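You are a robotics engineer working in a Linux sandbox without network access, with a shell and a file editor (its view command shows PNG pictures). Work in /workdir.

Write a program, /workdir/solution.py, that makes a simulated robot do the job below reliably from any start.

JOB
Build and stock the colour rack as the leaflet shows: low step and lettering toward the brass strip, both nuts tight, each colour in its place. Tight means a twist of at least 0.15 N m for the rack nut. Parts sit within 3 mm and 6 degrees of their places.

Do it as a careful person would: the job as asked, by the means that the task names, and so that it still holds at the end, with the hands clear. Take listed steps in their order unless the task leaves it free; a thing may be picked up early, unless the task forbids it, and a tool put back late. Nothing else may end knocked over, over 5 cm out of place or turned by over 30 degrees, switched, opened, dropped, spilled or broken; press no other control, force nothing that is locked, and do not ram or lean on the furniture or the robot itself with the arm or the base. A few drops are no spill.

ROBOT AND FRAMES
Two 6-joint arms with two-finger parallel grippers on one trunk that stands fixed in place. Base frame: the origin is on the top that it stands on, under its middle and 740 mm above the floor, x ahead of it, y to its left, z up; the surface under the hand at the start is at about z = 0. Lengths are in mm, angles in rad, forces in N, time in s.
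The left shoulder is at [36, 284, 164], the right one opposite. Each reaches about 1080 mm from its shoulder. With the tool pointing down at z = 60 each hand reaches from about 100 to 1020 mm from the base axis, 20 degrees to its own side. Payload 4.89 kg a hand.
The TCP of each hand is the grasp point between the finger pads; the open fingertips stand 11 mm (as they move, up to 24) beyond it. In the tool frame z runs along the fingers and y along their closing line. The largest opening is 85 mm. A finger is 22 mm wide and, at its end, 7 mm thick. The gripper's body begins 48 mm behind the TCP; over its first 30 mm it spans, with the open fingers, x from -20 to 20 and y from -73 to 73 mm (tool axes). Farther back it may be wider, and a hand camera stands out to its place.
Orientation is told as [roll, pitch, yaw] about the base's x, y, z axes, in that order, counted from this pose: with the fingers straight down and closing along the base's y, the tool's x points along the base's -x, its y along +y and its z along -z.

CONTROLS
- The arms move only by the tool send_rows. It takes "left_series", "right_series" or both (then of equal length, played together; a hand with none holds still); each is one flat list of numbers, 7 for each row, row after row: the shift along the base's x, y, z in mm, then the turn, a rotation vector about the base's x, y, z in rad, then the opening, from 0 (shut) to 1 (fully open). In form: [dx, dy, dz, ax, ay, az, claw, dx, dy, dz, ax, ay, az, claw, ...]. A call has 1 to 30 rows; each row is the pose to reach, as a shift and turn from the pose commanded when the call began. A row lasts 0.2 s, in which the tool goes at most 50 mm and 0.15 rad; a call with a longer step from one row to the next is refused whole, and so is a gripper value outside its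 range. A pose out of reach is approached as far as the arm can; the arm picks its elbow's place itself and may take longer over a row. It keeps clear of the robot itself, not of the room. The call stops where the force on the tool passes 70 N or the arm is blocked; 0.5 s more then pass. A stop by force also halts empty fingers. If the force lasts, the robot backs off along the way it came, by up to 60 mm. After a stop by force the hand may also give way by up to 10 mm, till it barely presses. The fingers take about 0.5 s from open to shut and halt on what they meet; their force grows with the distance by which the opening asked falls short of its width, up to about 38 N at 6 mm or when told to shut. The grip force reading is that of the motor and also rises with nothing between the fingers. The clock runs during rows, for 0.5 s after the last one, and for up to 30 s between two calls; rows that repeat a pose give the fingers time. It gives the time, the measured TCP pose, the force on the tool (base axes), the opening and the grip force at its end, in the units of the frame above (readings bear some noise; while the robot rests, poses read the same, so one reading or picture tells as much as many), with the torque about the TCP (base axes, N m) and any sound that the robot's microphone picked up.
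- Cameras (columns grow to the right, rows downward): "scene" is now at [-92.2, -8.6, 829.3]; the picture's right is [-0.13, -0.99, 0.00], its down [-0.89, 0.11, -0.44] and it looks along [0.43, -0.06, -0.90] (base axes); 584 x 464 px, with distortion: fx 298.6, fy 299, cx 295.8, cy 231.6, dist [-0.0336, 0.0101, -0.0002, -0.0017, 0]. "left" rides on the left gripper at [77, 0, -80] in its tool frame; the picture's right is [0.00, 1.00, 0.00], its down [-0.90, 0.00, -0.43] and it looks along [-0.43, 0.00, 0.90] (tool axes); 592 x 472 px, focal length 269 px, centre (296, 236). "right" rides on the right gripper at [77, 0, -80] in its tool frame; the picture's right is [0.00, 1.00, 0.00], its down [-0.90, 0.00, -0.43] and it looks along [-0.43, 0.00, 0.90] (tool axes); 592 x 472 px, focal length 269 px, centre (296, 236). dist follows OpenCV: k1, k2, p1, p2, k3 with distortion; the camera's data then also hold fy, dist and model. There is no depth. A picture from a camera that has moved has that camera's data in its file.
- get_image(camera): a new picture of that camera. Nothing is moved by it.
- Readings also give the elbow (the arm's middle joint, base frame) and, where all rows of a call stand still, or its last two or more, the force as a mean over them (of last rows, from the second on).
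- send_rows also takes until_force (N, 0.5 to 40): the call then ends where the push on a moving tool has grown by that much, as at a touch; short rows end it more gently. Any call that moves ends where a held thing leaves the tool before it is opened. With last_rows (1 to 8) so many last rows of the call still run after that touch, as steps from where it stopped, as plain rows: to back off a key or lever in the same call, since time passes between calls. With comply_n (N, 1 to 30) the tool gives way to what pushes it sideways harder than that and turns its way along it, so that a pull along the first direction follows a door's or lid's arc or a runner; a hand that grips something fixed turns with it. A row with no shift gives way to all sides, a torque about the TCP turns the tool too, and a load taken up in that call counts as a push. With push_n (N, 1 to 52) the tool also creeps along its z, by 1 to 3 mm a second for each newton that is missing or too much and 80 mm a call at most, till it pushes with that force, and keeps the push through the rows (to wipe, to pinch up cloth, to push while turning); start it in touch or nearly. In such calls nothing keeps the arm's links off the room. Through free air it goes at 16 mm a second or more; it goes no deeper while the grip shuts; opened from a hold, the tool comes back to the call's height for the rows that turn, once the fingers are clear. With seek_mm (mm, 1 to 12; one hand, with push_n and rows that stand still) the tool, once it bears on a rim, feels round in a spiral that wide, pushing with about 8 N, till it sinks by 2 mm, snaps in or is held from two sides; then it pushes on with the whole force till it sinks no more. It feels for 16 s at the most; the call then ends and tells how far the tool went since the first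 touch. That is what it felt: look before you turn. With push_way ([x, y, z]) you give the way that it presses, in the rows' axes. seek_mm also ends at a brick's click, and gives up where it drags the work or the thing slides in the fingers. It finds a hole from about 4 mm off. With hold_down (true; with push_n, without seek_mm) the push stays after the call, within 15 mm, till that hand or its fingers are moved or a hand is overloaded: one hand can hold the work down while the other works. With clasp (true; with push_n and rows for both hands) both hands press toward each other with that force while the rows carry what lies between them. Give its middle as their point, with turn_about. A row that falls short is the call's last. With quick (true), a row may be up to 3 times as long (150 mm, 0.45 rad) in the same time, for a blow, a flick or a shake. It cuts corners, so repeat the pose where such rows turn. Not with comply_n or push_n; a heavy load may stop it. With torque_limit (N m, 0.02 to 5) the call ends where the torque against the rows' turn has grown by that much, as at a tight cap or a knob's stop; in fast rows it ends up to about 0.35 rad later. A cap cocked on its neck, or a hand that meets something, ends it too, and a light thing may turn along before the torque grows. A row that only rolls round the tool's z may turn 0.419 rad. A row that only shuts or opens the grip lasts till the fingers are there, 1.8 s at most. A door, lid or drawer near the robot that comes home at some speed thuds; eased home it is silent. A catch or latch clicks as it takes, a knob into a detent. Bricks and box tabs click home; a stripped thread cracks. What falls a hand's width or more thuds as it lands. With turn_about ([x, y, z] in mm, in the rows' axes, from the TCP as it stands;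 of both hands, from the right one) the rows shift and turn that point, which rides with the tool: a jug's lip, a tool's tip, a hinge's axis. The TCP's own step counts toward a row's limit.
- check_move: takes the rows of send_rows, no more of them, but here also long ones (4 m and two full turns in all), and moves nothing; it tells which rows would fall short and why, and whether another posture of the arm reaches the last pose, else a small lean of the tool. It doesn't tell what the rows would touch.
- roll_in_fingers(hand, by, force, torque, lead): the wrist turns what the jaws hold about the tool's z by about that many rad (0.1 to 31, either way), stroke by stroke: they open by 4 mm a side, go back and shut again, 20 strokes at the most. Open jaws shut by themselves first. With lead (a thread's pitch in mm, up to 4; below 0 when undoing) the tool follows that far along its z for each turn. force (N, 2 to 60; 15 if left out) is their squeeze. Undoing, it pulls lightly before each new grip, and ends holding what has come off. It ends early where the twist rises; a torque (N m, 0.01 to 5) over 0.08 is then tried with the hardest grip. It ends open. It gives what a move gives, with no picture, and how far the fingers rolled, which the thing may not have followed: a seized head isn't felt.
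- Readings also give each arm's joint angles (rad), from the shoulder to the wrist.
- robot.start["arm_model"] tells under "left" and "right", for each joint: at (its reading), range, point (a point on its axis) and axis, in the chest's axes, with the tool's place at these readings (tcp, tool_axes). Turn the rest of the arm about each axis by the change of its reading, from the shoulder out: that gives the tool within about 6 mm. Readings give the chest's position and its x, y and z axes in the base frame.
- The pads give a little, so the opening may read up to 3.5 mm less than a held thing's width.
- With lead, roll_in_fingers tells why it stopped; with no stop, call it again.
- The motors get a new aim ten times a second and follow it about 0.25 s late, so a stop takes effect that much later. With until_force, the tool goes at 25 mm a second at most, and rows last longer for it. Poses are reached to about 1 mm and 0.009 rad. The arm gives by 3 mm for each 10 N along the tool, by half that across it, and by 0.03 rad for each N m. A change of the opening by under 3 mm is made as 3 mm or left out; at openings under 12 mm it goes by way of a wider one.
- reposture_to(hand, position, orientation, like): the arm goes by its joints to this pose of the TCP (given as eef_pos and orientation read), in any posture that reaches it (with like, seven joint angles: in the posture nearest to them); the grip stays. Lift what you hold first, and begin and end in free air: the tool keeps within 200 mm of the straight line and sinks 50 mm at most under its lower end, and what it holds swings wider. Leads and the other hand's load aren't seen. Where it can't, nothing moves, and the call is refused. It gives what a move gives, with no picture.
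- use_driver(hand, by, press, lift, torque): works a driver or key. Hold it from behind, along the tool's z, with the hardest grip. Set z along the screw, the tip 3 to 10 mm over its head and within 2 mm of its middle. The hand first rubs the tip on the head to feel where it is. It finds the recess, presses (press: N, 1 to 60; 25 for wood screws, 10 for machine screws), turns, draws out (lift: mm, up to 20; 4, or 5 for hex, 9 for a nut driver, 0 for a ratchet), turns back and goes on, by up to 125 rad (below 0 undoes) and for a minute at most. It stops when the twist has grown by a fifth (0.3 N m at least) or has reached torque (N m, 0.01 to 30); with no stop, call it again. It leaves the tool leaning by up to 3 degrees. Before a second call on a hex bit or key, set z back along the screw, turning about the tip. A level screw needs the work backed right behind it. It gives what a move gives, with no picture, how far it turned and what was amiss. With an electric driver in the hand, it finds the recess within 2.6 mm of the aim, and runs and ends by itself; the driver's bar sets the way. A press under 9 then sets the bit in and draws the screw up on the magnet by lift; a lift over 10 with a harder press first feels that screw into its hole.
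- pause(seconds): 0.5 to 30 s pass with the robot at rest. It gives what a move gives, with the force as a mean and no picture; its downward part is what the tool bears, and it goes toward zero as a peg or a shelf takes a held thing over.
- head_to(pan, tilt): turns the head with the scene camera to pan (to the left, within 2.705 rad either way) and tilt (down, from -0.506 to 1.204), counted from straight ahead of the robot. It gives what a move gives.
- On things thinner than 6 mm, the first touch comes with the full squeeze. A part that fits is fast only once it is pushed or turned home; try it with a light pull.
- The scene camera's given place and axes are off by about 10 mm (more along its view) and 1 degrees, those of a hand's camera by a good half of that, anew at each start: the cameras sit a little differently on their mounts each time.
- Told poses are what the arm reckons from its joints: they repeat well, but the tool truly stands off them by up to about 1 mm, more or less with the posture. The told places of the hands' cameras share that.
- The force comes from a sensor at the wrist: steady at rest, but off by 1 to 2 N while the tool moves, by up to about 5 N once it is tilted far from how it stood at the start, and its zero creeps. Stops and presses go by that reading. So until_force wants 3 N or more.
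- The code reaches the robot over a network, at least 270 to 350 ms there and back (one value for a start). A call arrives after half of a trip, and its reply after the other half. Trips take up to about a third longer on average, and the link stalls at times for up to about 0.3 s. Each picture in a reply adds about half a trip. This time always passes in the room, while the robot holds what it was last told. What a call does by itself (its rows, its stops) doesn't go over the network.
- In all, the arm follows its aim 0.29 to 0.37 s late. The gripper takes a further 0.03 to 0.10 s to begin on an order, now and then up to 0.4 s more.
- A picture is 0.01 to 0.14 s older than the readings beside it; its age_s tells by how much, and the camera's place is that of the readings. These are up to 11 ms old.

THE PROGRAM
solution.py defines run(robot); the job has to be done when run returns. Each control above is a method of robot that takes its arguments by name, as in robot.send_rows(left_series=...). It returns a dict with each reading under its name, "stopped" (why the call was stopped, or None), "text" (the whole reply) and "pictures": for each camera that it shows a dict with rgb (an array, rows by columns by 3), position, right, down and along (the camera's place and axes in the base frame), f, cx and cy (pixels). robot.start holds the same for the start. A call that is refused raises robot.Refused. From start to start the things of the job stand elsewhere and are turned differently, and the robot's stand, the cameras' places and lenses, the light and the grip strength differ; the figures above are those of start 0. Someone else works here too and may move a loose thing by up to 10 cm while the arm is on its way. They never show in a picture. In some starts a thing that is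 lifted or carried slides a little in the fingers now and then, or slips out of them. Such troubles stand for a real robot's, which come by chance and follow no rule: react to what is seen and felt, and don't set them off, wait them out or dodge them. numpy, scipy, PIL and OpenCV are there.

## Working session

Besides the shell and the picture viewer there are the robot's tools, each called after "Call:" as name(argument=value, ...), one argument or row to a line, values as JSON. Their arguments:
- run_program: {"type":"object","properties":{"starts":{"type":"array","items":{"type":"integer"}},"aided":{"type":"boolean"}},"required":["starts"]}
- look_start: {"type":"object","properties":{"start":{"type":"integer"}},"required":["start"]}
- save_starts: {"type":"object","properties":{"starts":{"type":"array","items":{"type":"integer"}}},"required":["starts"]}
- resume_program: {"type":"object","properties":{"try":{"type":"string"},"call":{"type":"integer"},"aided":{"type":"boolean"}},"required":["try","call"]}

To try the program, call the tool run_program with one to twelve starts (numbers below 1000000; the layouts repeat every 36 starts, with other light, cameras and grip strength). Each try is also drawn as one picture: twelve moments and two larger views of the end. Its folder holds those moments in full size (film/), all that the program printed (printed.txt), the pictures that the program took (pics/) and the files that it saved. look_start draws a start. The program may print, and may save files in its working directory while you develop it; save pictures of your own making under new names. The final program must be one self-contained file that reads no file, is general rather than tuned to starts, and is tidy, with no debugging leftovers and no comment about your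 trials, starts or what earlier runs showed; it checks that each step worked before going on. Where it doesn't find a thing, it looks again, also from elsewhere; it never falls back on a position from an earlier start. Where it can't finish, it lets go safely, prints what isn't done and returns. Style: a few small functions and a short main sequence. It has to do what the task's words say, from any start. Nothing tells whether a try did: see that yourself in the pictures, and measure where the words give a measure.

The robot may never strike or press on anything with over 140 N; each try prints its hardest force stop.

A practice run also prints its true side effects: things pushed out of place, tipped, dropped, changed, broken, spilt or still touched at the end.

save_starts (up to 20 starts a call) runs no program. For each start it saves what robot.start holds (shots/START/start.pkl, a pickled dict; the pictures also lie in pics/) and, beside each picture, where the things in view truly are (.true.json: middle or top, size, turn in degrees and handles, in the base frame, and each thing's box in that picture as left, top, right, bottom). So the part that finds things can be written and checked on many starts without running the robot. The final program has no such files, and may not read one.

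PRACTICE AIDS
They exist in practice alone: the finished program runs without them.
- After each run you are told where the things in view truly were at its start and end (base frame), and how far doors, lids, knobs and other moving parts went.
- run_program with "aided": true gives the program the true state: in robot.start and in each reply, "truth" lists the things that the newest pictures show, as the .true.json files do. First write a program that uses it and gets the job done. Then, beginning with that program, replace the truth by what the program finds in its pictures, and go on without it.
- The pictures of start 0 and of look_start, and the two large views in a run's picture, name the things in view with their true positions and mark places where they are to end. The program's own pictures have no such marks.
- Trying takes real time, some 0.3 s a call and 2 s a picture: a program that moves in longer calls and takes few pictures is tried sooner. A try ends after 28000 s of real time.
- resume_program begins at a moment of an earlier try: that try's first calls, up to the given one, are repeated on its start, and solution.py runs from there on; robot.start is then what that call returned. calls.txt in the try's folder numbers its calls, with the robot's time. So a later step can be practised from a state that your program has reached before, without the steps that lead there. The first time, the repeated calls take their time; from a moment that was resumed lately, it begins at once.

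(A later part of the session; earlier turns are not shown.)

```bash
cd /workdir && cat src/40_world.py
```

```text
# ---------------------------------------------------------------- what stands where

TABLE, TABLE_SPAN = frame(300, -150), (350, 690)


def face_forward(views, pose):
    """The board's pose with the lettering on its -y face, as the view that sees a face best tells it."""
    def squareness(view):
        eye = apply(inv(pose), view.camera[:3, 3]) - (0, 0, 114)
        return view.shows(apply(pose, [(0, 0, 114)])) * abs(eye[1]) / (eye @ eye)

    view = max(views, key=squareness)
    side = np.sign(apply(inv(pose), view.camera[:3, 3])[1])
    band, plain = (sample(view.cue('light'), view.project(apply(pose, skin([((-90, 90), (2 * side,) * 2, zs)], 2.)))[None])
                   for zs in ((109, 119), (75, 85)))
    lettered = np.nanpercentile(band, 85) > 1.4 * np.nanpercentile(plain, 85)
    return pose if lettered == (side < 0) else pose @ frame(yaw=np.pi)


def seam(view, pose, top):
    """How clearly a view shows a dark line round a container where its lid would end."""
    x, y, _ = apply(inv(pose), view.camera[:3, 3])
    angles, heights = np.meshgrid(np.arctan2(y, x) + np.linspace(-.7, .7, 21), top - np.arange(4.5, 12.5, .25))
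    spots = apply(pose, np.stack([15 * np.cos(angles), 15 * np.sin(angles), heights], -1))
    shade = np.log(sample(view.cue('light'), view.project(spots)) + .05)
    dips = np.minimum(shade[:-10], shade[10:]) - shade[5:-5]
    return np.median(np.nan_to_num(dips), 1).max() * (np.hypot(x, y) > 30)


def lid_up(views, part):
    """A container's pose with its z toward the lid. One that stands is taken to be upright unless it clearly is
    not."""
    turned = part.pose @ frame(z=part.kind.top, pitch=np.pi)
    here, there = (sum(seam(view, pose, part.kind.top) for view in views) for pose in (part.pose, turned))
    return turned if there - here > .03 * part.pose[2, 2] else part.pose


@dataclass(eq=False)
class Part:
    kind: Kind
    place: np.ndarray = None    # its pose in the finished rack
    supports: Sequence = ()     # the parts that it then rests on
    pose: np.ndarray = None     # where it was last seen
    home: np.ndarray = None     # where it last stood on the table or in its stand
    installed: bool = False
    tried: list = field(default_factory=list)   # the poses of the hand that have reached for it

    @property
    def middle(self):
        return apply(self.pose, self.kind.middle)

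    @property
    def points(self):
        return apply(self.pose, self.kind.points)

    @property
    def standing(self):
        return tilt(self.pose) < .1 and abs(self.pose[2, 3] - self.kind.rest) < 2

    def note(self, pose):
        self.pose = pose
        if self.standing:
            self.home = pose

    def swap(self, other):
        """Change roles with a loose part of the same kind."""
        self.pose, other.pose = other.pose, self.pose
        self.home, other.home = other.home, self.home
        self.tried, other.tried = other.tried, self.tried

    def settle(self):
        """Make the pose lie exactly flat, and on a floor, where it nearly does."""
        middle, axes, size = self.middle, self.pose[:3, :3], self.kind.size
        if self.kind.round:
            axes = axes @ frame(yaw=np.arctan2(axes[2, 1], axes[2, 0]))[:3, :3]
        k = abs(axes[2]).argmax()
        error = np.cross(axes[:, k] * np.sign(axes[2, k]), UP)
        if np.linalg.norm(error) * size.max() < 5:
            axes = Rotation.from_rotvec(error).as_matrix() @ axes
            floors = self.kind.rest + self.kind.middle[2], *np.add(FLOORS, size[k] / 2)
            middle[2] = next((z for z in floors if abs(z - middle[2]) < 2.5), middle[2])
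        self.pose = posed(axes, middle) @ frame(*-self.kind.middle)


class World:
    """The parts, in the leaflet's order, and the fixed things round them."""

    def __init__(self):
        self.plinth = Part(PLINTH, np.eye(4), installed=True)
        self.sides = [Part(SIDE, frame(4, y, 2), [self.plinth]) for y in (SIDE_Y, -SIDE_Y)]
        self.shelves = [Part(SHELF, frame(x, 0, z, yaw=np.pi / 2), self.sides) for x, z in STEPS]
        self.nuts = [Part(NUT, frame(STEPS[2][0], side.place[1, 3], 105), [side]) for side in self.sides]
        self.board = Part(BOARD, frame(74.6, 0, 75, yaw=-np.pi / 2), self.sides)
        self.stock = []
        self.backdrop = np.zeros((0, 3))

    @property
    def parts(self):
        return self.sides + self.shelves + self.nuts + [self.board] + self.stock

    @property
    def known(self):
        return [part for part in [self.plinth] + self.parts if part.pose is not None]

    @property
    def rack(self):
        return [part for part in self.known if part.installed]

    def obstacles(self, but=None):
        parts = [part.points for part in self.known if part is not but]
        stands = [apply(part.home, part.kind.stand_points) for part in self.parts if part.home is not None]
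        return np.vstack([self.backdrop] + parts + stands)

    def target(self, part):
        """The pose in which a part sits on its supports as they now stand."""
        nominal = self.plinth.pose @ part.place
        contacts = np.array([part.place[:3, 3]] * len(part.supports))
        if len(contacts) == 2:
            contacts[:, 1] = SIDE_Y, -SIDE_Y
        shifts = np.array([apply(inv(self.plinth.pose) @ support.pose @ inv(support.place), point) - point
                           for support, point in zip(part.supports, contacts)])
        turn = (shifts[-1, 0] - shifts[0, 0]) / (2 * SIDE_Y)
        return frame(*self.plinth.pose[:3, :2] @ shifts.mean(0)[:2]) @ nominal @ frame(yaw=turn)

    def sits(self, part, loose=0.):
        """Whether a part is in its place, or at most `loose` above it."""
        error = inv(self.target(part)) @ part.pose
        x, y, z = apply(error, part.kind.middle) - part.kind.middle
        turn = min(abs(wrap(heading(error) - same)) for same in part.kind.symmetry) * (not part.kind.round)
        return np.linalg.norm((x, y, z - np.clip(z, 0, loose))) < 3 and max(tilt(error), turn) < .1

    def destinations(self, part):
        """Lists of poses to take a part to, the most useful first: its place; upright where something stood
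        before; lying there."""
        yield [self.target(part)]
        kind, points = part.kind, self.obstacles(but=part)
        spots = [other.home for other in self.parts if other.home is not None and not other.kind.stand
                 and (other.installed or other is part) and gap(other.home, part.pose) > 30 * part.standing]
        lying = [spot @ frame(z=15, pitch=-QUARTER, yaw=yaw) @ frame(*-kind.middle)
                 for spot in spots for yaw in ALL_ROUND[::2] if part in self.stock and not part.standing]
        for poses in () if kind.stand else (spots, lying):
            yield [pose for pose in poses if clearance(kind.boxes, pose, points) > 20]

    def shape(self, parts, about):
        """The edges of several parts in one frame, without those that other parts hide."""
        poses = {part: inv(about) @ part.pose for part in parts}
        screens = [(part, part.pose, part.kind.boxes) for part in self.known] + [
            (None, part.home, part.kind.stand) for part in self.parts if part.home is not None]
        screens = [(part, inv(pose) @ about, boxes) for part, pose, boxes in screens if gap(pose, about) < 350]

        def edges(eye):
            groups = []
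            for part in parts:
                own = moved_edges(part.kind.shape(apply(inv(poses[part]), eye)), poses[part])
                points = np.vstack([group[1] for group in own])
                hidden = np.zeros(len(points), bool)
                for other, into, boxes in screens:
                    for box in boxes if other is not part else ():
                        hidden |= hidden_by(box, apply(into, eye), apply(into, points))
                shown = np.split(~hidden, np.cumsum([len(group[1]) for group in own]))
                groups += [only(group, keep) for group, keep in zip(own, shown) if keep.any()]
            return groups
        return edges

    def fit(self, views, parts, slack, about=None, reaches=(6, 3, 2)):
        """Move parts as one until their edges match the pictures. Gives the share of edges that then agree."""
        about = parts[0].pose if about is None else about
        shape = self.shape(parts, about)
        fitted = refine(views, shape, about, slack, reaches)
        for part in parts:
            part.pose = fitted @ inv(about) @ part.pose
        return agreement(views, shape, fitted)

    def fit_rack(self, views):
        """Fit the rack as it stands so far. Gives the share of its edges that agree."""
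        before, rack = self.plinth.pose, self.rack
        agree = self.fit(views, [part for part in rack if not part.kind.round], (3, 3, 1, 0, 0, .02), level(before))
        for part in rack:
            if part.kind.round:
                part.pose = self.plinth.pose @ inv(before) @ part.pose
        return agree

    def fit_level(self, views, part, reaches=(6, 3, 2)):
        """Fit a loose part whose height and attitude are known."""
        turn = 0 if part.kind.round and tilt(part.pose) < .1 else .1
        return self.fit(views, [part], (5, 5, 0, 0, 0, turn), frame(*part.middle), reaches)

    def fit_loose(self, views, part, reaches=(8, 4, 2)):
        """Fit a loose part that may stand or lie in any way."""
        if part.standing:
            slack = (5, 5, 0, .03 * (part.kind is BOARD), 0, .1 * (not part.kind.round))
            return self.fit(views, [part], slack, reaches=(5, 2))
        slack = (5, 5, 5, .2, .2, .2 * (not part.kind.round))
        self.fit(views, [part], slack, part.pose @ frame(*part.kind.middle), reaches)
        part.settle()
        return self.fit_level(views, part, (2,))

    def fit_held(self, views, part, hand):
        """Fit a part between the fingers: near where it was gripped and, failing that, as if it had slid."""
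        gripped = inv(hand) @ part.pose
        slack = (1, .3, 1, 0, 0, 0) if part.kind.round else (3, .3 * (part.kind is SHELF), 3, 0, .03, 0)
        found = [(self.fit(views, [part], slack, hand, (4, 2) if part.kind.round else (10, 5, 2, 2)), part.pose)]
        for x, z, pitch in product((-5, 0, 5), (0, -6, -12), (-.15, 0, .15)) if found[0][0] < .6 else ():
            part.pose = hand @ frame(x, 0, z, pitch=pitch) @ gripped
            found.append((self.fit(views, [part], (4, 0, 4, 0, .1, 0), hand, (8, 4, 2)) - .15, part.pose))
        agree, part.pose = max(found, key=lambda item: item[0])
        return agree

    def find(self, views, part, around=TABLE, span=TABLE_SPAN, least=.05, fallen=False):
        """Search pictures for a part, anywhere but where the others are. Gives whether it was found."""
        kind, last, found = part.kind, (part.pose, part.home), []
        others = [other for other in self.known if other is not part and other.kind is not PLINTH]
        guesses = Map(views, frame(*around[:2, 3], kind.rest), span, 4.).search(kind.probes, kind.turns, 8)
        if fallen:
            guesses += Scatter(views, kind).search(around, span)
        for pose, score in guesses:
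            part.home = last[1]
            part.note(pose)
            middle = part.middle[None]
            near = sorted((view for view in views if view.shows(middle)), key=lambda view: view.distance(middle))
            if near and score > .1 and all(clearance(o.kind.boxes, o.pose, middle) > min(9, kind.size.min() / 4) for o in others):
                found.append((score * self.fit_loose(near[:4], part), part.pose))
        score, pose = max(found, key=lambda item: item[0], default=(0, None))
        part.pose, part.home = last
        if score > least:
            part.note(face_forward(views, pose) if kind is BOARD else pose)
        return score > least

    def read_leaflet(self, views):
        """Find the leaflet behind the plinth and read from its plan which colour goes where."""
        probes = [('ink', DISCS.reshape(-1, 3), DISCS.reshape(-1, 3) + (0, way * 9.55, 0)) for way in (-1, 1)]
        (leaflet, _), = Map(views, self.plinth.pose @ frame(160), (70, 150), 2.).search(probes, np.arange(-.3, .31, .1))
        leaflet = refine(views, plan_edges, leaflet, (3, 3, 0, 0, 0, .1), (4, 2))
        if agreement(views, plan_edges, leaflet) < .85:
            return False
        self.backdrop = apply(leaflet, skin(BACKDROP, 14.))
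        for shelf, kinds, discs in reversed(list(zip(self.shelves, ROWS, DISCS))):
            spots = apply(leaflet, discs[:, None] + apply(LEAN, ring(4.2, 0, 12)))
            rgb = np.nanmedian(np.hstack([sample(view.rgb, view.project(spots)) for view in views]), 1)
            fits = np.array([likeness(rgb[None], colour)[0] for colour in kinds])
            for kind, column in zip(kinds.values(), linear_sum_assignment(-fits)[1]):
                self.stock.append(Part(kind, shelf.place @ frame(POCKETS[column], 0, 5, yaw=-np.pi / 2), [shelf]))
        return True
```

```bash
cd /workdir && cat src/50_arm.py
```

```text
# ---------------------------------------------------------------- moving

WRIST_HEIGHT, WRIST_OFFSET = 242., 134.
MAST = skin([((-45, 48), (-45, 45), (0, 90)), ((-110, 88), (-35, 35), (80, 135)), ((-110, 25), (-25, 25), (135, 700))],
            10.)
FOOT = np.vstack([ring(76, z, 36) for z in range(0, 240, 15)])
SHOULDER = skin([((-62, 62), (0, 205), (100, 230))], 15.)


class Arm:
    """One arm with its hand and camera. `pose` is where the hand is, `aim` where it was last told to be."""

    def __init__(self, robot, name):
        self.robot, self.name, self.side = robot, name, 1 if name == 'left' else -1
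        self.base = np.add(robot.start['arm_model'][name]['point'][0], robot.start['chest position'])[:2]
        self.mount_error, self.frame_error, self.bias = np.eye(4), np.eye(4), np.zeros(3)
        self.reply, self.claw = robot.start, 1.
        self.aim = self.pose
        self.load = self.hold = None    # the part that it holds, and how
        self.grip = self.source = None  # that part's pose in the hand's frame, and where it was taken from
        self.trail = []                 # the poses of its last way through free air
        self.wrist_boxes = [((-45, 45), sorted((-40 * self.side, 170 * self.side)), (-42, 200))]

    @property
    def pose(self):
        position = self.reply[self.name + '_eef_pos'] + self.bias
        return self.frame_error @ frame(*position, *self.reply[self.name + '_orientation'])

    @property
    def opening(self):
        return self.reply[self.name + '_opening']

    @property
    def gripping(self):
        """Whether the fingers stand as far apart as their hold needs."""
        return -min(4, .6 * self.hold.width) < self.opening - self.hold.width < 3

    @property
    def parking(self):
        return self.from_polar(self.side * 2.5, 380, 560, 0, 0, self.side * 2.)

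    @property
    def parked(self):
        return gap(self.aim, self.parking) < 20

    def shift_frame(self, shift):
        self.frame_error, self.aim = shift @ self.frame_error, shift @ self.aim

    def look(self):
        view = View(self.robot.get_image(camera=self.name)['pictures'][self.name], self)
        offset = view.hand[:3, 3] - self.pose[:3, 3]
        self.bias += inv(self.frame_error)[:3, :3] @ offset
        self.aim = frame(*offset) @ self.aim
        return view

    def series(self, poses):
        rows, turn = [], np.zeros(3)
        for pose in poses:
            short = Rotation.from_matrix(pose[:3, :3] @ self.aim[:3, :3].T).as_rotvec()
            turn = min((short, short - 2 * np.pi * unit(short)), key=lambda way: np.linalg.norm(way - turn))
            rows += [*(pose[:3, 3] - self.aim[:3, 3]), *turn, self.claw]
        return {self.name + '_series': [float(value) for value in rows]}

    def can(self, *legs):
        """Whether the arm gets through these lists of poses without meeting the robot."""
        poses = [pose for leg in legs for pose in leg[::-(len(leg) * len(legs) // 28 + 1)][::-1]]
        try:
            return 'every row is in reach' in self.robot.check_move(**self.series(poses))['text']
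        except self.robot.Refused:
            return False

    def send(self, poses, **options):
        """Run through closely spaced poses. Gives the reason if the robot stopped early."""
        for first in range(0, len(poses), 30):
            part = poses[first:first + 30]
            self.reply = self.robot.send_rows(**self.series(part), **options)
            error = coords(inv(part[-1]) @ self.pose)
            on_course = abs(error[:3]).max() < 1.5 and abs(error[3:]).max() < .015 and not self.reply['stopped']
            self.aim = part[-1] @ frame(*error / 2) if on_course else self.pose
            if self.reply['stopped']:
                return self.reply['stopped']

    def follow(self, poses, **options):
        """Run through poses in free air."""
        stopped = self.send(poses + poses[-1:], **options)
        if stopped or np.linalg.norm(self.pose[:3, 3] - poses[-1][:3, 3]) > 5:
            raise Trouble(f'the {self.name} hand did not arrive: {stopped or "out of reach"}')

    def go(self, goal, stride=42., **options):
        self.follow(line(self.aim, goal, stride), **options)

    def press(self, depth):
        """Aim that much deeper than where the hand is held up."""
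        goal = raised(self.aim, -depth)
        if not self.send([goal] * 2):
            self.aim = goal

    def set_opening(self, width):
        self.claw = float(np.clip(width / 85, 0, 1))
        self.press(0)

    def polar(self, pose):
        """The wrist's bearing, distance and height from the arm's foot, then the hand's roll, pitch and yaw, the
        yaw counted so that it lies within the last joint's range."""
        x, y, z = apply(pose, (0, 0, WRIST_HEIGHT)) - np.r_[self.base, 0]
        bearing, distance, (roll, pitch, yaw) = np.arctan2(y, x), np.hypot(x, y), coords(pose)[3:]
        facing = self.facing(bearing, distance)
        return np.array([bearing, distance, z, roll, pitch, facing + wrap(yaw - facing)])

    def facing(self, bearing, distance):
        """The way that the shoulder turns the arm."""
        return bearing + self.side * np.arcsin(min(1, WRIST_OFFSET / distance))

    def from_polar(self, bearing, distance, z, roll, pitch, yaw):
        x, y = self.base + distance * np.array([np.cos(bearing), np.sin(bearing)])
        return frame(x, y, z, roll, pitch, yaw) @ frame(z=-WRIST_HEIGHT)

    def shoulder(self, pose):
        """Points on the shoulder while the hand is at a pose."""
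        return apply(frame(*self.base, yaw=self.facing(*self.polar(pose)[:2])), SHOULDER * (1, -self.side, 1))

    def wrist(self, pose):
        """A level frame at the forearm's end while the hand is at a pose."""
        facing = frame(yaw=self.facing(*self.polar(pose)[:2]))
        return frame(*apply(pose, WRIST_HEIGHT * UP) + 100 * unit(np.cross(pose[:3, 2], facing[:3, 1]))) @ facing

    def strain(self, pose):
        """How awkward a pose is for the arm, from 0 (easy) on; over 1 it is out of reach."""
        bearing, distance, *_, yaw = self.polar(pose)
        return max(0, (330 - distance) / 125, (distance - 720) / 180, abs(yaw - self.facing(bearing, distance)) - 2,
                   (170 - self.wrist(pose)[2, 3]) / 75)

    def arc(self, start, goal, stride=42.):
        """Poses from one to another, nearly straight but keeping away from the arm's own foot."""
        a, b = self.polar(start), self.polar(goal)
        ends = [end[1] * np.exp(1j * end[0]) for end in (a, b)]
        for count in range(int(max(abs(b[YAW] - a[YAW]) / .14, gap(start, goal) / stride)) + 1, 300):
            steps = np.linspace(a, b, count + 1)
            steps[:, 1] = np.maximum(abs(np.linspace(*ends, count + 1)), min(a[1], b[1], 380))
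            poses = [self.from_polar(*step) for step in steps]
            if all(np.linalg.norm(q[:3, 3] - p[:3, 3]) <= stride and np.trace(p[:3, :3].T @ q[:3, :3]) > 2.982
                   for p, q in zip(poses, poses[1:])):
                return poses[1:]

    def detours(self, start, goal):
        """Ways between two poses: the direct one first, then some that turn the hand farther from the foot."""
        yield self.arc(start, goal)
        a, b = self.polar(start), self.polar(goal)
        for distance in (450, 560):
            stops = [start] + [self.from_polar(end[0], distance, *end[2:]) for end in (a, b) if end[1] < distance]
            if len(stops) > 1:
                yield [pose for p, q in zip(stops, stops[1:] + [goal]) for pose in self.arc(p, q)]


def sight(target, yaw, tilt, distance):
    """The hand's pose from which its camera sees a point in the free part of its picture, along a ray that
    heads toward yaw and is tilted from the vertical."""
    ray = frame(*target, pitch=-tilt, yaw=yaw)
    return ray @ frame(z=distance, pitch=.16) @ frame(*-MOUNT[:3, 3])
```

```bash
cd /workdir && head -c 29000 src/60_job.py
```

```text
# ---------------------------------------------------------------- the job

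SURVEY = [((170, -320), -2.2, .45), ((150, 100), -1.57, .15), ((500, 330), 0, .3), ((320, 540), 0, 0)]
CALIBRATION = [(0, 1.3, .25, 320), (50, 0, .1, 260), (0, 0, .65, 260), (-50, 0, .1, 260), (0, -1.3, .25, 320)]
SPREAD, RELEASE = 11., 7.   # how much wider than a part the fingers open to take it and to let it go
TWIST, THREAD = .22, .8     # the nuts' torque in N m, and their pitch
SPIRAL = [.175 * turn * np.array([np.cos(turn), np.sin(turn)]) for turn in np.sqrt(np.linspace(30, 290, 20))]


def overlap(part, hand, opening):
    """How far a hand must draw back for its fingertips to clear a part."""
    return max(0, part.points[:, 2].max() - lowest(hand_boxes(opening), hand)) / np.sqrt(1 - hand[2, 1] ** 2)


class Job:
    def __init__(self, robot):
        self.robot, self.world = robot, World()
        self.arms = [Arm(robot, name) for name in ('right', 'left')]

    # -- getting about

    def other(self, arm):
        return self.arms[arm is self.arms[0]]

    def room(self, arm, poses, opening, part=None, grip=None):
        """The least room round a hand and its wrist at these poses, and round the part if it is carried."""
        things, other, hand = self.world.obstacles(but=part), self.other(arm), hand_boxes(opening)
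        feet = np.vstack([FOOT + (*arm.base, 0), FOOT + (*other.base, 0)])
        points = np.vstack([things, MAST])
        rooms = []
        for pose in poses:
            rooms += [clearance(hand, pose, points), clearance(hand, pose, feet) - 12,
                      clearance(arm.wrist_boxes, arm.wrist(pose), things)]
            if grip is not None:
                near = np.vstack([points, feet, arm.shoulder(pose), other.shoulder(other.aim)])
                rooms += [clearance(part.kind.boxes, pose @ grip, near), lowest(part.kind.boxes, pose @ grip)]
        return min(rooms)

    def route(self, arm, goal, floor=0.):
        """The lowest way to a pose that keeps clear of everything, or None."""
        start, tries = arm.aim, 0
        for height in np.arange(max(start[2, 3], goal[2, 3], floor), 460, 30):
            a, b = (raised(pose, height - pose[2, 3]) for pose in (start, goal))
            for way in arm.detours(a, b):
                needed = min(18, self.room(arm, [a, b], arm.opening, arm.load, arm.grip) - 1)
                if needed > 3 and self.room(arm, way, arm.opening, arm.load, arm.grip) >= needed:
                    legs = line(start, a), way, line(b, goal)
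                    if arm.can(*legs):
                        return sum(legs, [])
                    tries += 1
            if tries > 5:
                break

    @staticmethod
    def take(arm, way):
        arm.trail = []
        start = arm.aim
        arm.follow(way)
        arm.trail = [start] + way

    def travel(self, arm, goal):
        """Go to a pose; where no way leads on from here, first back up the way that the hand came."""
        while not (way := self.route(arm, goal)):
            back, arm.trail = arm.trail[:-6:-1], arm.trail[:-5]
            back = back and line(arm.aim, back[0]) + back[1:]
            if not back or self.room(arm, back, arm.opening, arm.load, arm.grip) < 3:
                raise Trouble(f'the {arm.name} hand has no free way')
            arm.follow(back)
        self.take(arm, way)

    def park(self, *arms):
        for arm in arms:
            if not arm.parked:
                self.travel(arm, arm.parking)

    def look_from(self, arm, poses, floor=0.):
        """Views from those of the poses that the arm can get to."""
        for pose in poses:
            way = self.room(arm, [pose], arm.opening, arm.load, arm.grip) > 15 and self.route(arm, pose, floor)
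            if way:
                self.take(arm, way)
                yield arm.look()

    def look_round(self, spot, distances, slant, count):
        """So many views of a spot from different sides, by the hand that gets there best."""
        views = []
        for arm in sorted(self.arms, key=lambda arm: abs(np.linalg.norm(spot[:2] - arm.base) - 480)):
            self.park(self.other(arm))
            arm.claw, ahead = 1., np.arctan2(*(spot[:2] - arm.base)[::-1])
            for turn in 0, 1.4, -1.4, 2.5, -2.5:
                poses = [sight(spot, ahead + turn, slant, distance) for distance in distances]
                view = next(self.look_from(arm, [pose for pose in poses if arm.strain(pose) < 1]), None)
                views += [view.hide_hand()] if view else []
                if len(views) == count:
                    return views
        return views

    # -- finding things

    def overlook(self, arm, shift=0.):
        """Views of the arm's half of the table."""
        self.park(self.other(arm))
        arm.claw = 1.
        poses = [sight((x + shift, y * arm.side, 0), yaw * arm.side + shift / 100, slant, 430)
                 for (x, y), yaw, slant in SURVEY]
        return [view.hide_hand() for view in self.look_from(arm, poses, 300)]

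    def find_plinth(self, arm):
        for view in self.look_from(arm, [sight((400, y, 0), 0, .2, 430) for y in (-80, -330, 170)], 300):
            pose = spot_plinth(view, frame(400, view.camera[1, 3]), (280, 400), .5)
            if agreement([view], plinth_edges, pose) > .6:
                return level(pose)
        raise Trouble('the plinth was not found')

    def calibrate(self, arm):
        """Fit the arm's camera, and the arm itself, to the plinth. Gives the views taken."""
        plinth = self.world.plinth
        for _ in range(2):
            seen = self.find_plinth(arm)
            poses = [sight(apply(seen, (0, y * arm.side, 18)), heading(seen) + yaw * arm.side, slant, distance)
                     for y, yaw, slant, distance in CALIBRATION]
            views = list(self.look_from(arm, poses[:1], 300)) + list(self.look_from(arm, poses[1:]))
            seen = calibrate(arm, views, seen)
            if len(views) > 2 and agreement(views, plinth_edges, seen) > .6:
                if plinth.pose is not None and gap(plinth.pose, seen) < 6:
                    arm.shift_frame(level(plinth.pose) @ inv(level(seen)))
                plinth.pose = arm.frame_error @ seen
                return [view.hide_hand() for view in views]
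        raise Trouble(f'the {arm.name} camera could not be calibrated')

    def read_leaflet(self, arm):
        rack, views = self.world.plinth.pose, []
        poses = [sight(apply(rack, (150, y, 40)), heading(rack), .75, 280) for y in (-10, 60, -90, 140)]
        for view in self.look_from(arm, poses):
            views.append(view.hide_hand())
            if len(views) > 1 and self.world.read_leaflet(views):
                return views
        raise Trouble('the leaflet could not be read')

    def survey(self):
        views = []
        for arm in self.arms:
            self.park(self.other(arm))
            views += self.calibrate(arm)
            if not self.world.stock:
                views += self.read_leaflet(arm)
            views += self.overlook(arm)
        for part in sorted(self.world.parts, key=lambda part: part.kind is NUT):
            self.world.find(views, part)

    def search(self, part):
        """Look for a part round its last place, then all over the table, then so from other viewpoints."""
        world, views = self.world, []
        if part.pose is not None:
            spot = frame(*part.middle[:2], 20)
            views = self.look_round(spot[:3, 3], (340, 400), .4, 3)
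            if views and world.find(views, part, spot, (190, 190), .12, fallen=True):
                return True
        for shift in 0, 60, -60:
            for arm in self.arms:
                views += self.overlook(arm, shift)
            if world.find(views, part) or world.find(views, part, fallen=True):
                return True
            views = []

    def look_for(self, part):
        """Find a part again, and see from close by how it stands or lies."""
        if not self.search(part):
            part.pose = None
            raise Trouble('it was not found')
        if part.kind.lidded or not part.standing:
            nearest, slant = 130 + part.kind.size.max() / 2, .3 + .4 * abs(part.pose[2, 2])
            views = self.look_round(part.middle, (nearest, nearest + 50, nearest + 110), slant, 3)
            if len(views) > 1:
                self.world.fit_loose(views, part, (6, 3, 2))
            if part.kind.lidded:
                part.pose = lid_up(views, part)
        self.park(*self.arms)

    # -- taking a part

    def stances(self, arm, part, poses, hold, spread, squareness=.15):
        """Those of a part's poses, turned about its axis, at which it can be so held, each after its cost and the
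        cheapest first."""
        found = []
        for pose in (pose @ frame(yaw=turn) for pose, turn in product(poses, part.kind.symmetry)):
            hand = pose @ hold.pose
            if tilt(hand) > .97 or abs(hand[2, 1]) > .5 or arm.strain(hand) > 1:
                continue
            room = self.room(arm, [withdrawn(hand, 1.2), withdrawn(hand, 25)], hold.width + spread, part)
            if room > 1.5 and lowest(hand_boxes(hold.width), hand) > .4:
                twist = abs(wrap(heading(hand) - heading(self.world.plinth.pose)))
                again = sum(np.allclose(hand[:3, :3], old[:3, :3], atol=.3) and gap(hand, old) < 9 for old in part.tried)
                found.append((arm.strain(hand) + 3 * tilt(hand) + 3 / room + squareness * twist + 2 * again, pose))
        return sorted(found, key=lambda stance: stance[0])

    def options(self, part, goals):
        """The ways to bring a part to one of some poses: cost, arm, which of the like parts, hold, and its poses as
        it is taken and as it is placed. Of like parts, a fallen one comes first, then those that crowd the rack."""
        world = self.world
        alike = [loose for loose in world.known if loose.kind is part.kind and not loose.installed]
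        for arm, hold, loose in product(self.arms, part.kind.holds, alike if part.standing else [part]):
            takings = self.stances(arm, loose, [loose.pose], hold, SPREAD)[:5]
            placings = takings and self.stances(arm, loose, goals, hold, RELEASE, 1 if part.kind.round else .15)[:2]
            extra = hold.cost + .4 * arm.parked + (part.kind is SHELF) * gap(loose.pose, world.plinth.pose) / 25
            for (taking, start), (placing, goal) in product(takings, placings):
                yield extra + taking + placing, arm, loose, hold, start, goal

    def approach(self, arm, part, grasp, end):
        """A way to above a grasp from which the hand gets down to it, with some to spare, and on to an end."""
        over = withdrawn(grasp, overlap(part, grasp, 10) + 80)
        near = [frame(*shift) @ grasp for shift in ring(4, -3, 4)] + [over]
        self.park(self.other(arm))
        way = self.route(arm, over)
        if way and any(arm.can(way, near, carry, [end]) for carry in arm.detours(over, raised(end, 120))):
            return way

    def plan(self, part):
        """Bring a hand over the part in the best way that is in reach. Gives the arm and where the part can go."""
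        for goals in self.world.destinations(part):
            for _, arm, loose, hold, start, goal in sorted(self.options(part, goals), key=lambda way: way[0])[:60]:
                if way := self.approach(arm, loose, start @ hold.pose, goal @ hold.pose):
                    part.swap(loose)
                    part.pose = start
                    part.tried.append(start @ hold.pose)
                    arm.hold, arm.claw = hold, (hold.width + SPREAD) / 85
                    self.take(arm, way)
                    return arm, goal
        raise Trouble('it is out of reach')

    def home_in(self, arm, part, reaches, slack):
        """Correct a loose part's pose from close by."""
        expected, middle = part.pose, part.middle
        agree = self.world.fit_level([arm.look().hide_hand()], part, reaches)
        if agree < .4 / len(part.tried) ** .5 or np.linalg.norm(part.middle - middle) > slack:
            part.pose = expected
            raise Trouble('it is not where it was seen')
        part.note(part.pose)

    def pick(self, arm, part):
        """Come down on a part and grip it."""
        hold = arm.hold
        clear = overlap(part, part.pose @ hold.pose, hold.width)
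        self.home_in(arm, part, (9, 4, 2), 8)
        arm.go(withdrawn(part.pose @ hold.pose, clear + 10))
        self.home_in(arm, part, (4, 2), 4)
        arm.go(withdrawn(part.pose @ hold.pose, clear + 4))
        arm.go(part.pose @ hold.pose, 5., until_force=6)
        if hold.width > 10:
            self.home_in(arm, part, (6, 3, 2), 2.5)
        arm.set_opening(hold.width - 9)
        if not arm.gripping:
            raise Trouble(f'the fingers closed to {arm.opening:.0f} mm')
        arm.load, arm.grip, arm.source = part, inv(hold.pose), part.pose

    def lift(self, arm, part):
        """Raise a gripped part, edging away from anything that it would brush on its way up."""
        def room(shift):
            column = [frame(*shift * min(z / 24, 1)) @ raised(arm.aim, z) for z in (8, 16, 24, 50, 90, 130, 170)]
            return min(self.room(arm, column, arm.opening, part, arm.grip), 8) - shift.any()

        arm.go(withdrawn(arm.aim, 26 if part.kind.stand else 8), 8.)
        for shift in sorted(np.vstack([np.zeros(3), ring(20, 0, 8)]), key=room, reverse=True):
            way = line(arm.aim, frame(*shift) @ raised(arm.aim, 24), 10.)
            if not shift.any() or arm.can(way):
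                return arm.follow(way)

    # -- putting it in

    def witness(self, arm):
        """A view of a held plate's face by the other hand, brought into line with the rack."""
        other, plate = self.other(arm), arm.aim @ arm.grip
        middle = apply(plate, (0, 0, 45))
        ahead = np.arctan2(*(middle[:2] - other.base)[::-1])
        yaws = [heading(arm.aim) + side + turn for side in (-QUARTER, QUARTER) for turn in (0, -.4, .4)]
        yaws.sort(key=lambda yaw: abs(wrap(yaw - ahead)) + 2 * abs(np.cos(yaw - heading(plate))))
        poses = [sight(middle, yaw, slant, distance) for slant, distance in ((.9, 290), (.7, 330)) for yaw in yaws]
        other.claw = 1.
        for view in self.look_from(other, [pose for pose in poses if other.strain(pose) < 1]):
            self.park(other)
            view.hide_hand().hide_hand(arm)
            rack = level(self.world.plinth.pose)
            seen = refine([view], self.world.shape(self.world.rack, rack), rack, (1, 1, .3, 0, 0, .002), (4, 2))
            view.told = inv(other.frame_error) @ rack @ inv(seen) @ other.frame_error @ view.told
            return [view]
        return []

    def view_rack(self, arm):
        """Look at the whole rack from its front and note how it stands. Gives the view."""
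        self.park(self.other(arm))
        rack = self.world.plinth.pose
        poses = [sight(apply(rack, (10, 0, 60)), heading(rack), slant, distance)
                 for slant, distance in ((.45, 290), (.3, 320), (.15, 350))]
        for view in self.look_from(arm, poses):
            if arm.load:
                arm.load.pose = view.hand @ arm.grip
            if self.world.fit_rack([view.hide_hand()]) > .5:
                return [view]
        raise Trouble('the rack is not where it was seen')

    def measure(self, arm, part):
        """See where the rack stands and how the part sits in the fingers. The other hand looks too at a plate."""
        world, kind = self.world, part.kind
        view = arm.look().hide_hand()
        part.pose = view.hand @ arm.grip
        if kind is not SHELF and world.fit_rack([view]) < .3:
            raise Trouble('the rack is not where it was seen')
        if part in world.stock:
            world.fit([view], part.supports, (.5, .5, 0, 0, 0, 0), reaches=(2, 2))
        views = (self.witness(arm) if kind.stand else []) + [view] * (arm.hold.width > 10)
        if views and world.fit_held(views, part, view.hand) < .3:
            raise Trouble('it is not seen in the fingers')
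        arm.grip = inv(view.hand) @ part.pose

    @staticmethod
    def align(arm, target, height):
        """Hold the part square over a pose. Gives the hand's pose that has the part there."""
        goal = target @ inv(arm.grip)
        for _ in range(4):
            error = abs(coords(inv(goal) @ arm.pose)[3:]).max()
            if error < (.02 if arm.load.kind.round else .0035):
                break
            if error < .015:
                arm.go(raised(goal, height) @ frame(yaw=.025))
            arm.go(raised(goal, height))
        hand = arm.pose
        return frame(*target[:3, 3] - (hand @ arm.grip)[:3, 3] + hand[:3, 3] - arm.aim[:3, 3]) @ arm.aim

    @staticmethod
    def lower(arm, goal, seated=3.):
        """Let the part down to its goal; where it catches, rub it round in a spiral under a light push until it
        sinks. Gives whether it got there."""
        near = raised(goal, arm.load.kind.entry + 3.5)
        arm.go(near)
        push = 4 + max(0., arm.reply[arm.name + '_wrist_force'][2])
        arm.send(line(near, raised(goal, -2.5), 1.6), until_force=4)
        for shifts in np.split(np.array(SPIRAL + SPIRAL[::-1]), 8):
            if arm.pose[2, 3] - goal[2, 3] < seated or not arm.gripping:
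                break
            height = arm.aim[2, 3] - goal[2, 3]
            arm.send([frame(*shift, height) @ goal for shift in shifts], push_n=push, push_way=[0, 0, -1])
        if not arm.gripping:
            raise Trouble('it left the fingers')
        return arm.pose[2, 3] - goal[2, 3] < seated

    def insert(self, arm, part, goal):
        """Bring a held part to its place and set it in."""
        kind, turn = part.kind, inv(self.world.target(part)) @ goal
        height = kind.entry + (14 if kind.round else 20)
        aside = frame(y=-22 * np.sign(part.place[1, 3]) * (kind is SIDE))
        for _ in range(3):
            if kind is SHELF:
                self.view_rack(arm)
            self.travel(arm, raised(self.world.target(part) @ aside @ turn @ inv(arm.grip), height))
            self.measure(arm, part)
            goal = self.align(arm, self.world.target(part) @ turn, height)
            if self.lower(arm, goal, 7 if kind is NUT else 3):
                return arm.press(2)
            arm.go(raised(arm.aim, height + goal[2, 3] - arm.aim[2, 3]), 10.)
        raise Trouble('it does not go in')

    def tighten(self, arm, part):
        """Run a nut down its stud until it takes the torque."""
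        seat = (self.world.target(part) @ inv(arm.grip))[2, 3]
        part.pose, arm.load, arm.grip = self.world.target(part), None, None
        for _ in range(7):
            arm.reply = self.robot.roll_in_fingers(hand=arm.name, by=25, force=20, torque=TWIST, lead=THREAD)
            arm.aim = arm.pose
            if 'torque asked for' in (arm.reply['stopped'] or ''):
                return
            if arm.pose[2, 3] < seat - 1:
                arm.go(raised(arm.aim, seat + 1 - arm.pose[2, 3]))
        raise Trouble('it does not get tight')

    @staticmethod
    def release(arm, part):
        """Open the fingers and draw them back."""
        if arm.load:
            part.pose = arm.pose @ arm.grip
        width, arm.load, arm.grip, arm.hold = arm.hold.width, None, None, None
        arm.set_opening(max(width + RELEASE, 14))
        arm.go(withdrawn(arm.aim, overlap(part, arm.aim, width) + 20), 15.)

    def put(self, arm, part, pose):
        """Set a held part down outside the rack."""
        height = part.kind.entry + 20
        self.travel(arm, raised(pose @ inv(arm.grip), height))
        self.lower(arm, self.align(arm, pose, height), 3 if part.kind.stand else 10)
        self.release(arm, part)

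    def inspect(self, arm, part):
        """Check by sight that a part sits in its place, and note how the rack stands now."""
        world, kind = self.world, part.kind
        part.pose = world.target(part)
        if kind.round:
            views = [arm.look().hide_hand()]
            world.fit_rack(views)
        else:
            arm.claw = 1.
            views = self.view_rack(arm)
        part.pose = world.target(part)
        if world.fit(views, [part], kind.play, reaches=(4, 2)) < .35 or not world.sits(part):
            raise Trouble('it does not sit in its place')
        part.installed = True
        for built in () if kind.round else world.rack[1:]:
            if not built.kind.round:
                built.pose = world.plinth.pose @ level(inv(world.plinth.pose) @ built.pose, built.place[2, 3])
                world.fit(views, [built], (1, 1, 0, 0, 0, .01), reaches=(2, 2))

    # -- the whole

    def let_go(self, part):
        """Put back what a hand still holds or, failing that, set it down where it is; then draw the hand clear."""
        for arm in (arm for arm in self.arms if arm.hold):
            arm.press(0)
            if arm.load and arm.gripping:
                with suppress(Trouble):
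                    return self.put(arm, part, arm.source)
            if arm.load and arm.gripping:
                drop = lowest(part.kind.boxes, arm.pose @ arm.grip) + 3
                arm.send(line(arm.aim, raised(arm.aim, -drop), 4.), until_force=4)
            with suppress(Trouble):
                arm.hold and self.release(arm, part)

    def attempt(self, part):
        """Take a part and bring it to its place or, where no one grip does that, to where the next grip can."""
        on_stud = part.kind is NUT and self.world.sits(part, 7)
        arm, goal = self.plan(part)
        self.pick(arm, part)
        if not on_stud:
            self.lift(arm, part)
            if gap(goal, self.world.target(part)) > 1:
                return self.put(arm, part, goal)
            self.insert(arm, part, goal)
        if part.kind is NUT:
            self.tighten(arm, part)
        self.release(arm, part)
        self.inspect(arm, part)

    def install(self, part):
        """Put a part in its place; when a step fails, find the part again and start anew. Gives whether it is in."""
        for count in range(8):
            try:
                if count or part.pose is None:
                    self.look_for(part)
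                    part.installed = part.kind is not NUT and self.world.sits(part)
                if not part.installed:
                    self.attempt(part)
            except Trouble as trouble:
                print(f'The {part.kind.name}: {trouble}.')
                self.let_go(part)
            if part.installed or part.pose is None:
                return part.installed
        return False


def run(robot):
    job = Job(robot)
    try:
        job.survey()
        for part in job.world.parts:
            if not job.install(part) and part not in job.world.stock:
                break
        job.park(*job.arms)
    except Trouble as trouble:
        print(f'Stopped: {trouble}.')
    missing = [part.kind.name for part in job.world.parts if not part.installed]
    print('Not in the rack: ' + ', '.join(missing) if missing else 'The rack is built and stocked.')
```

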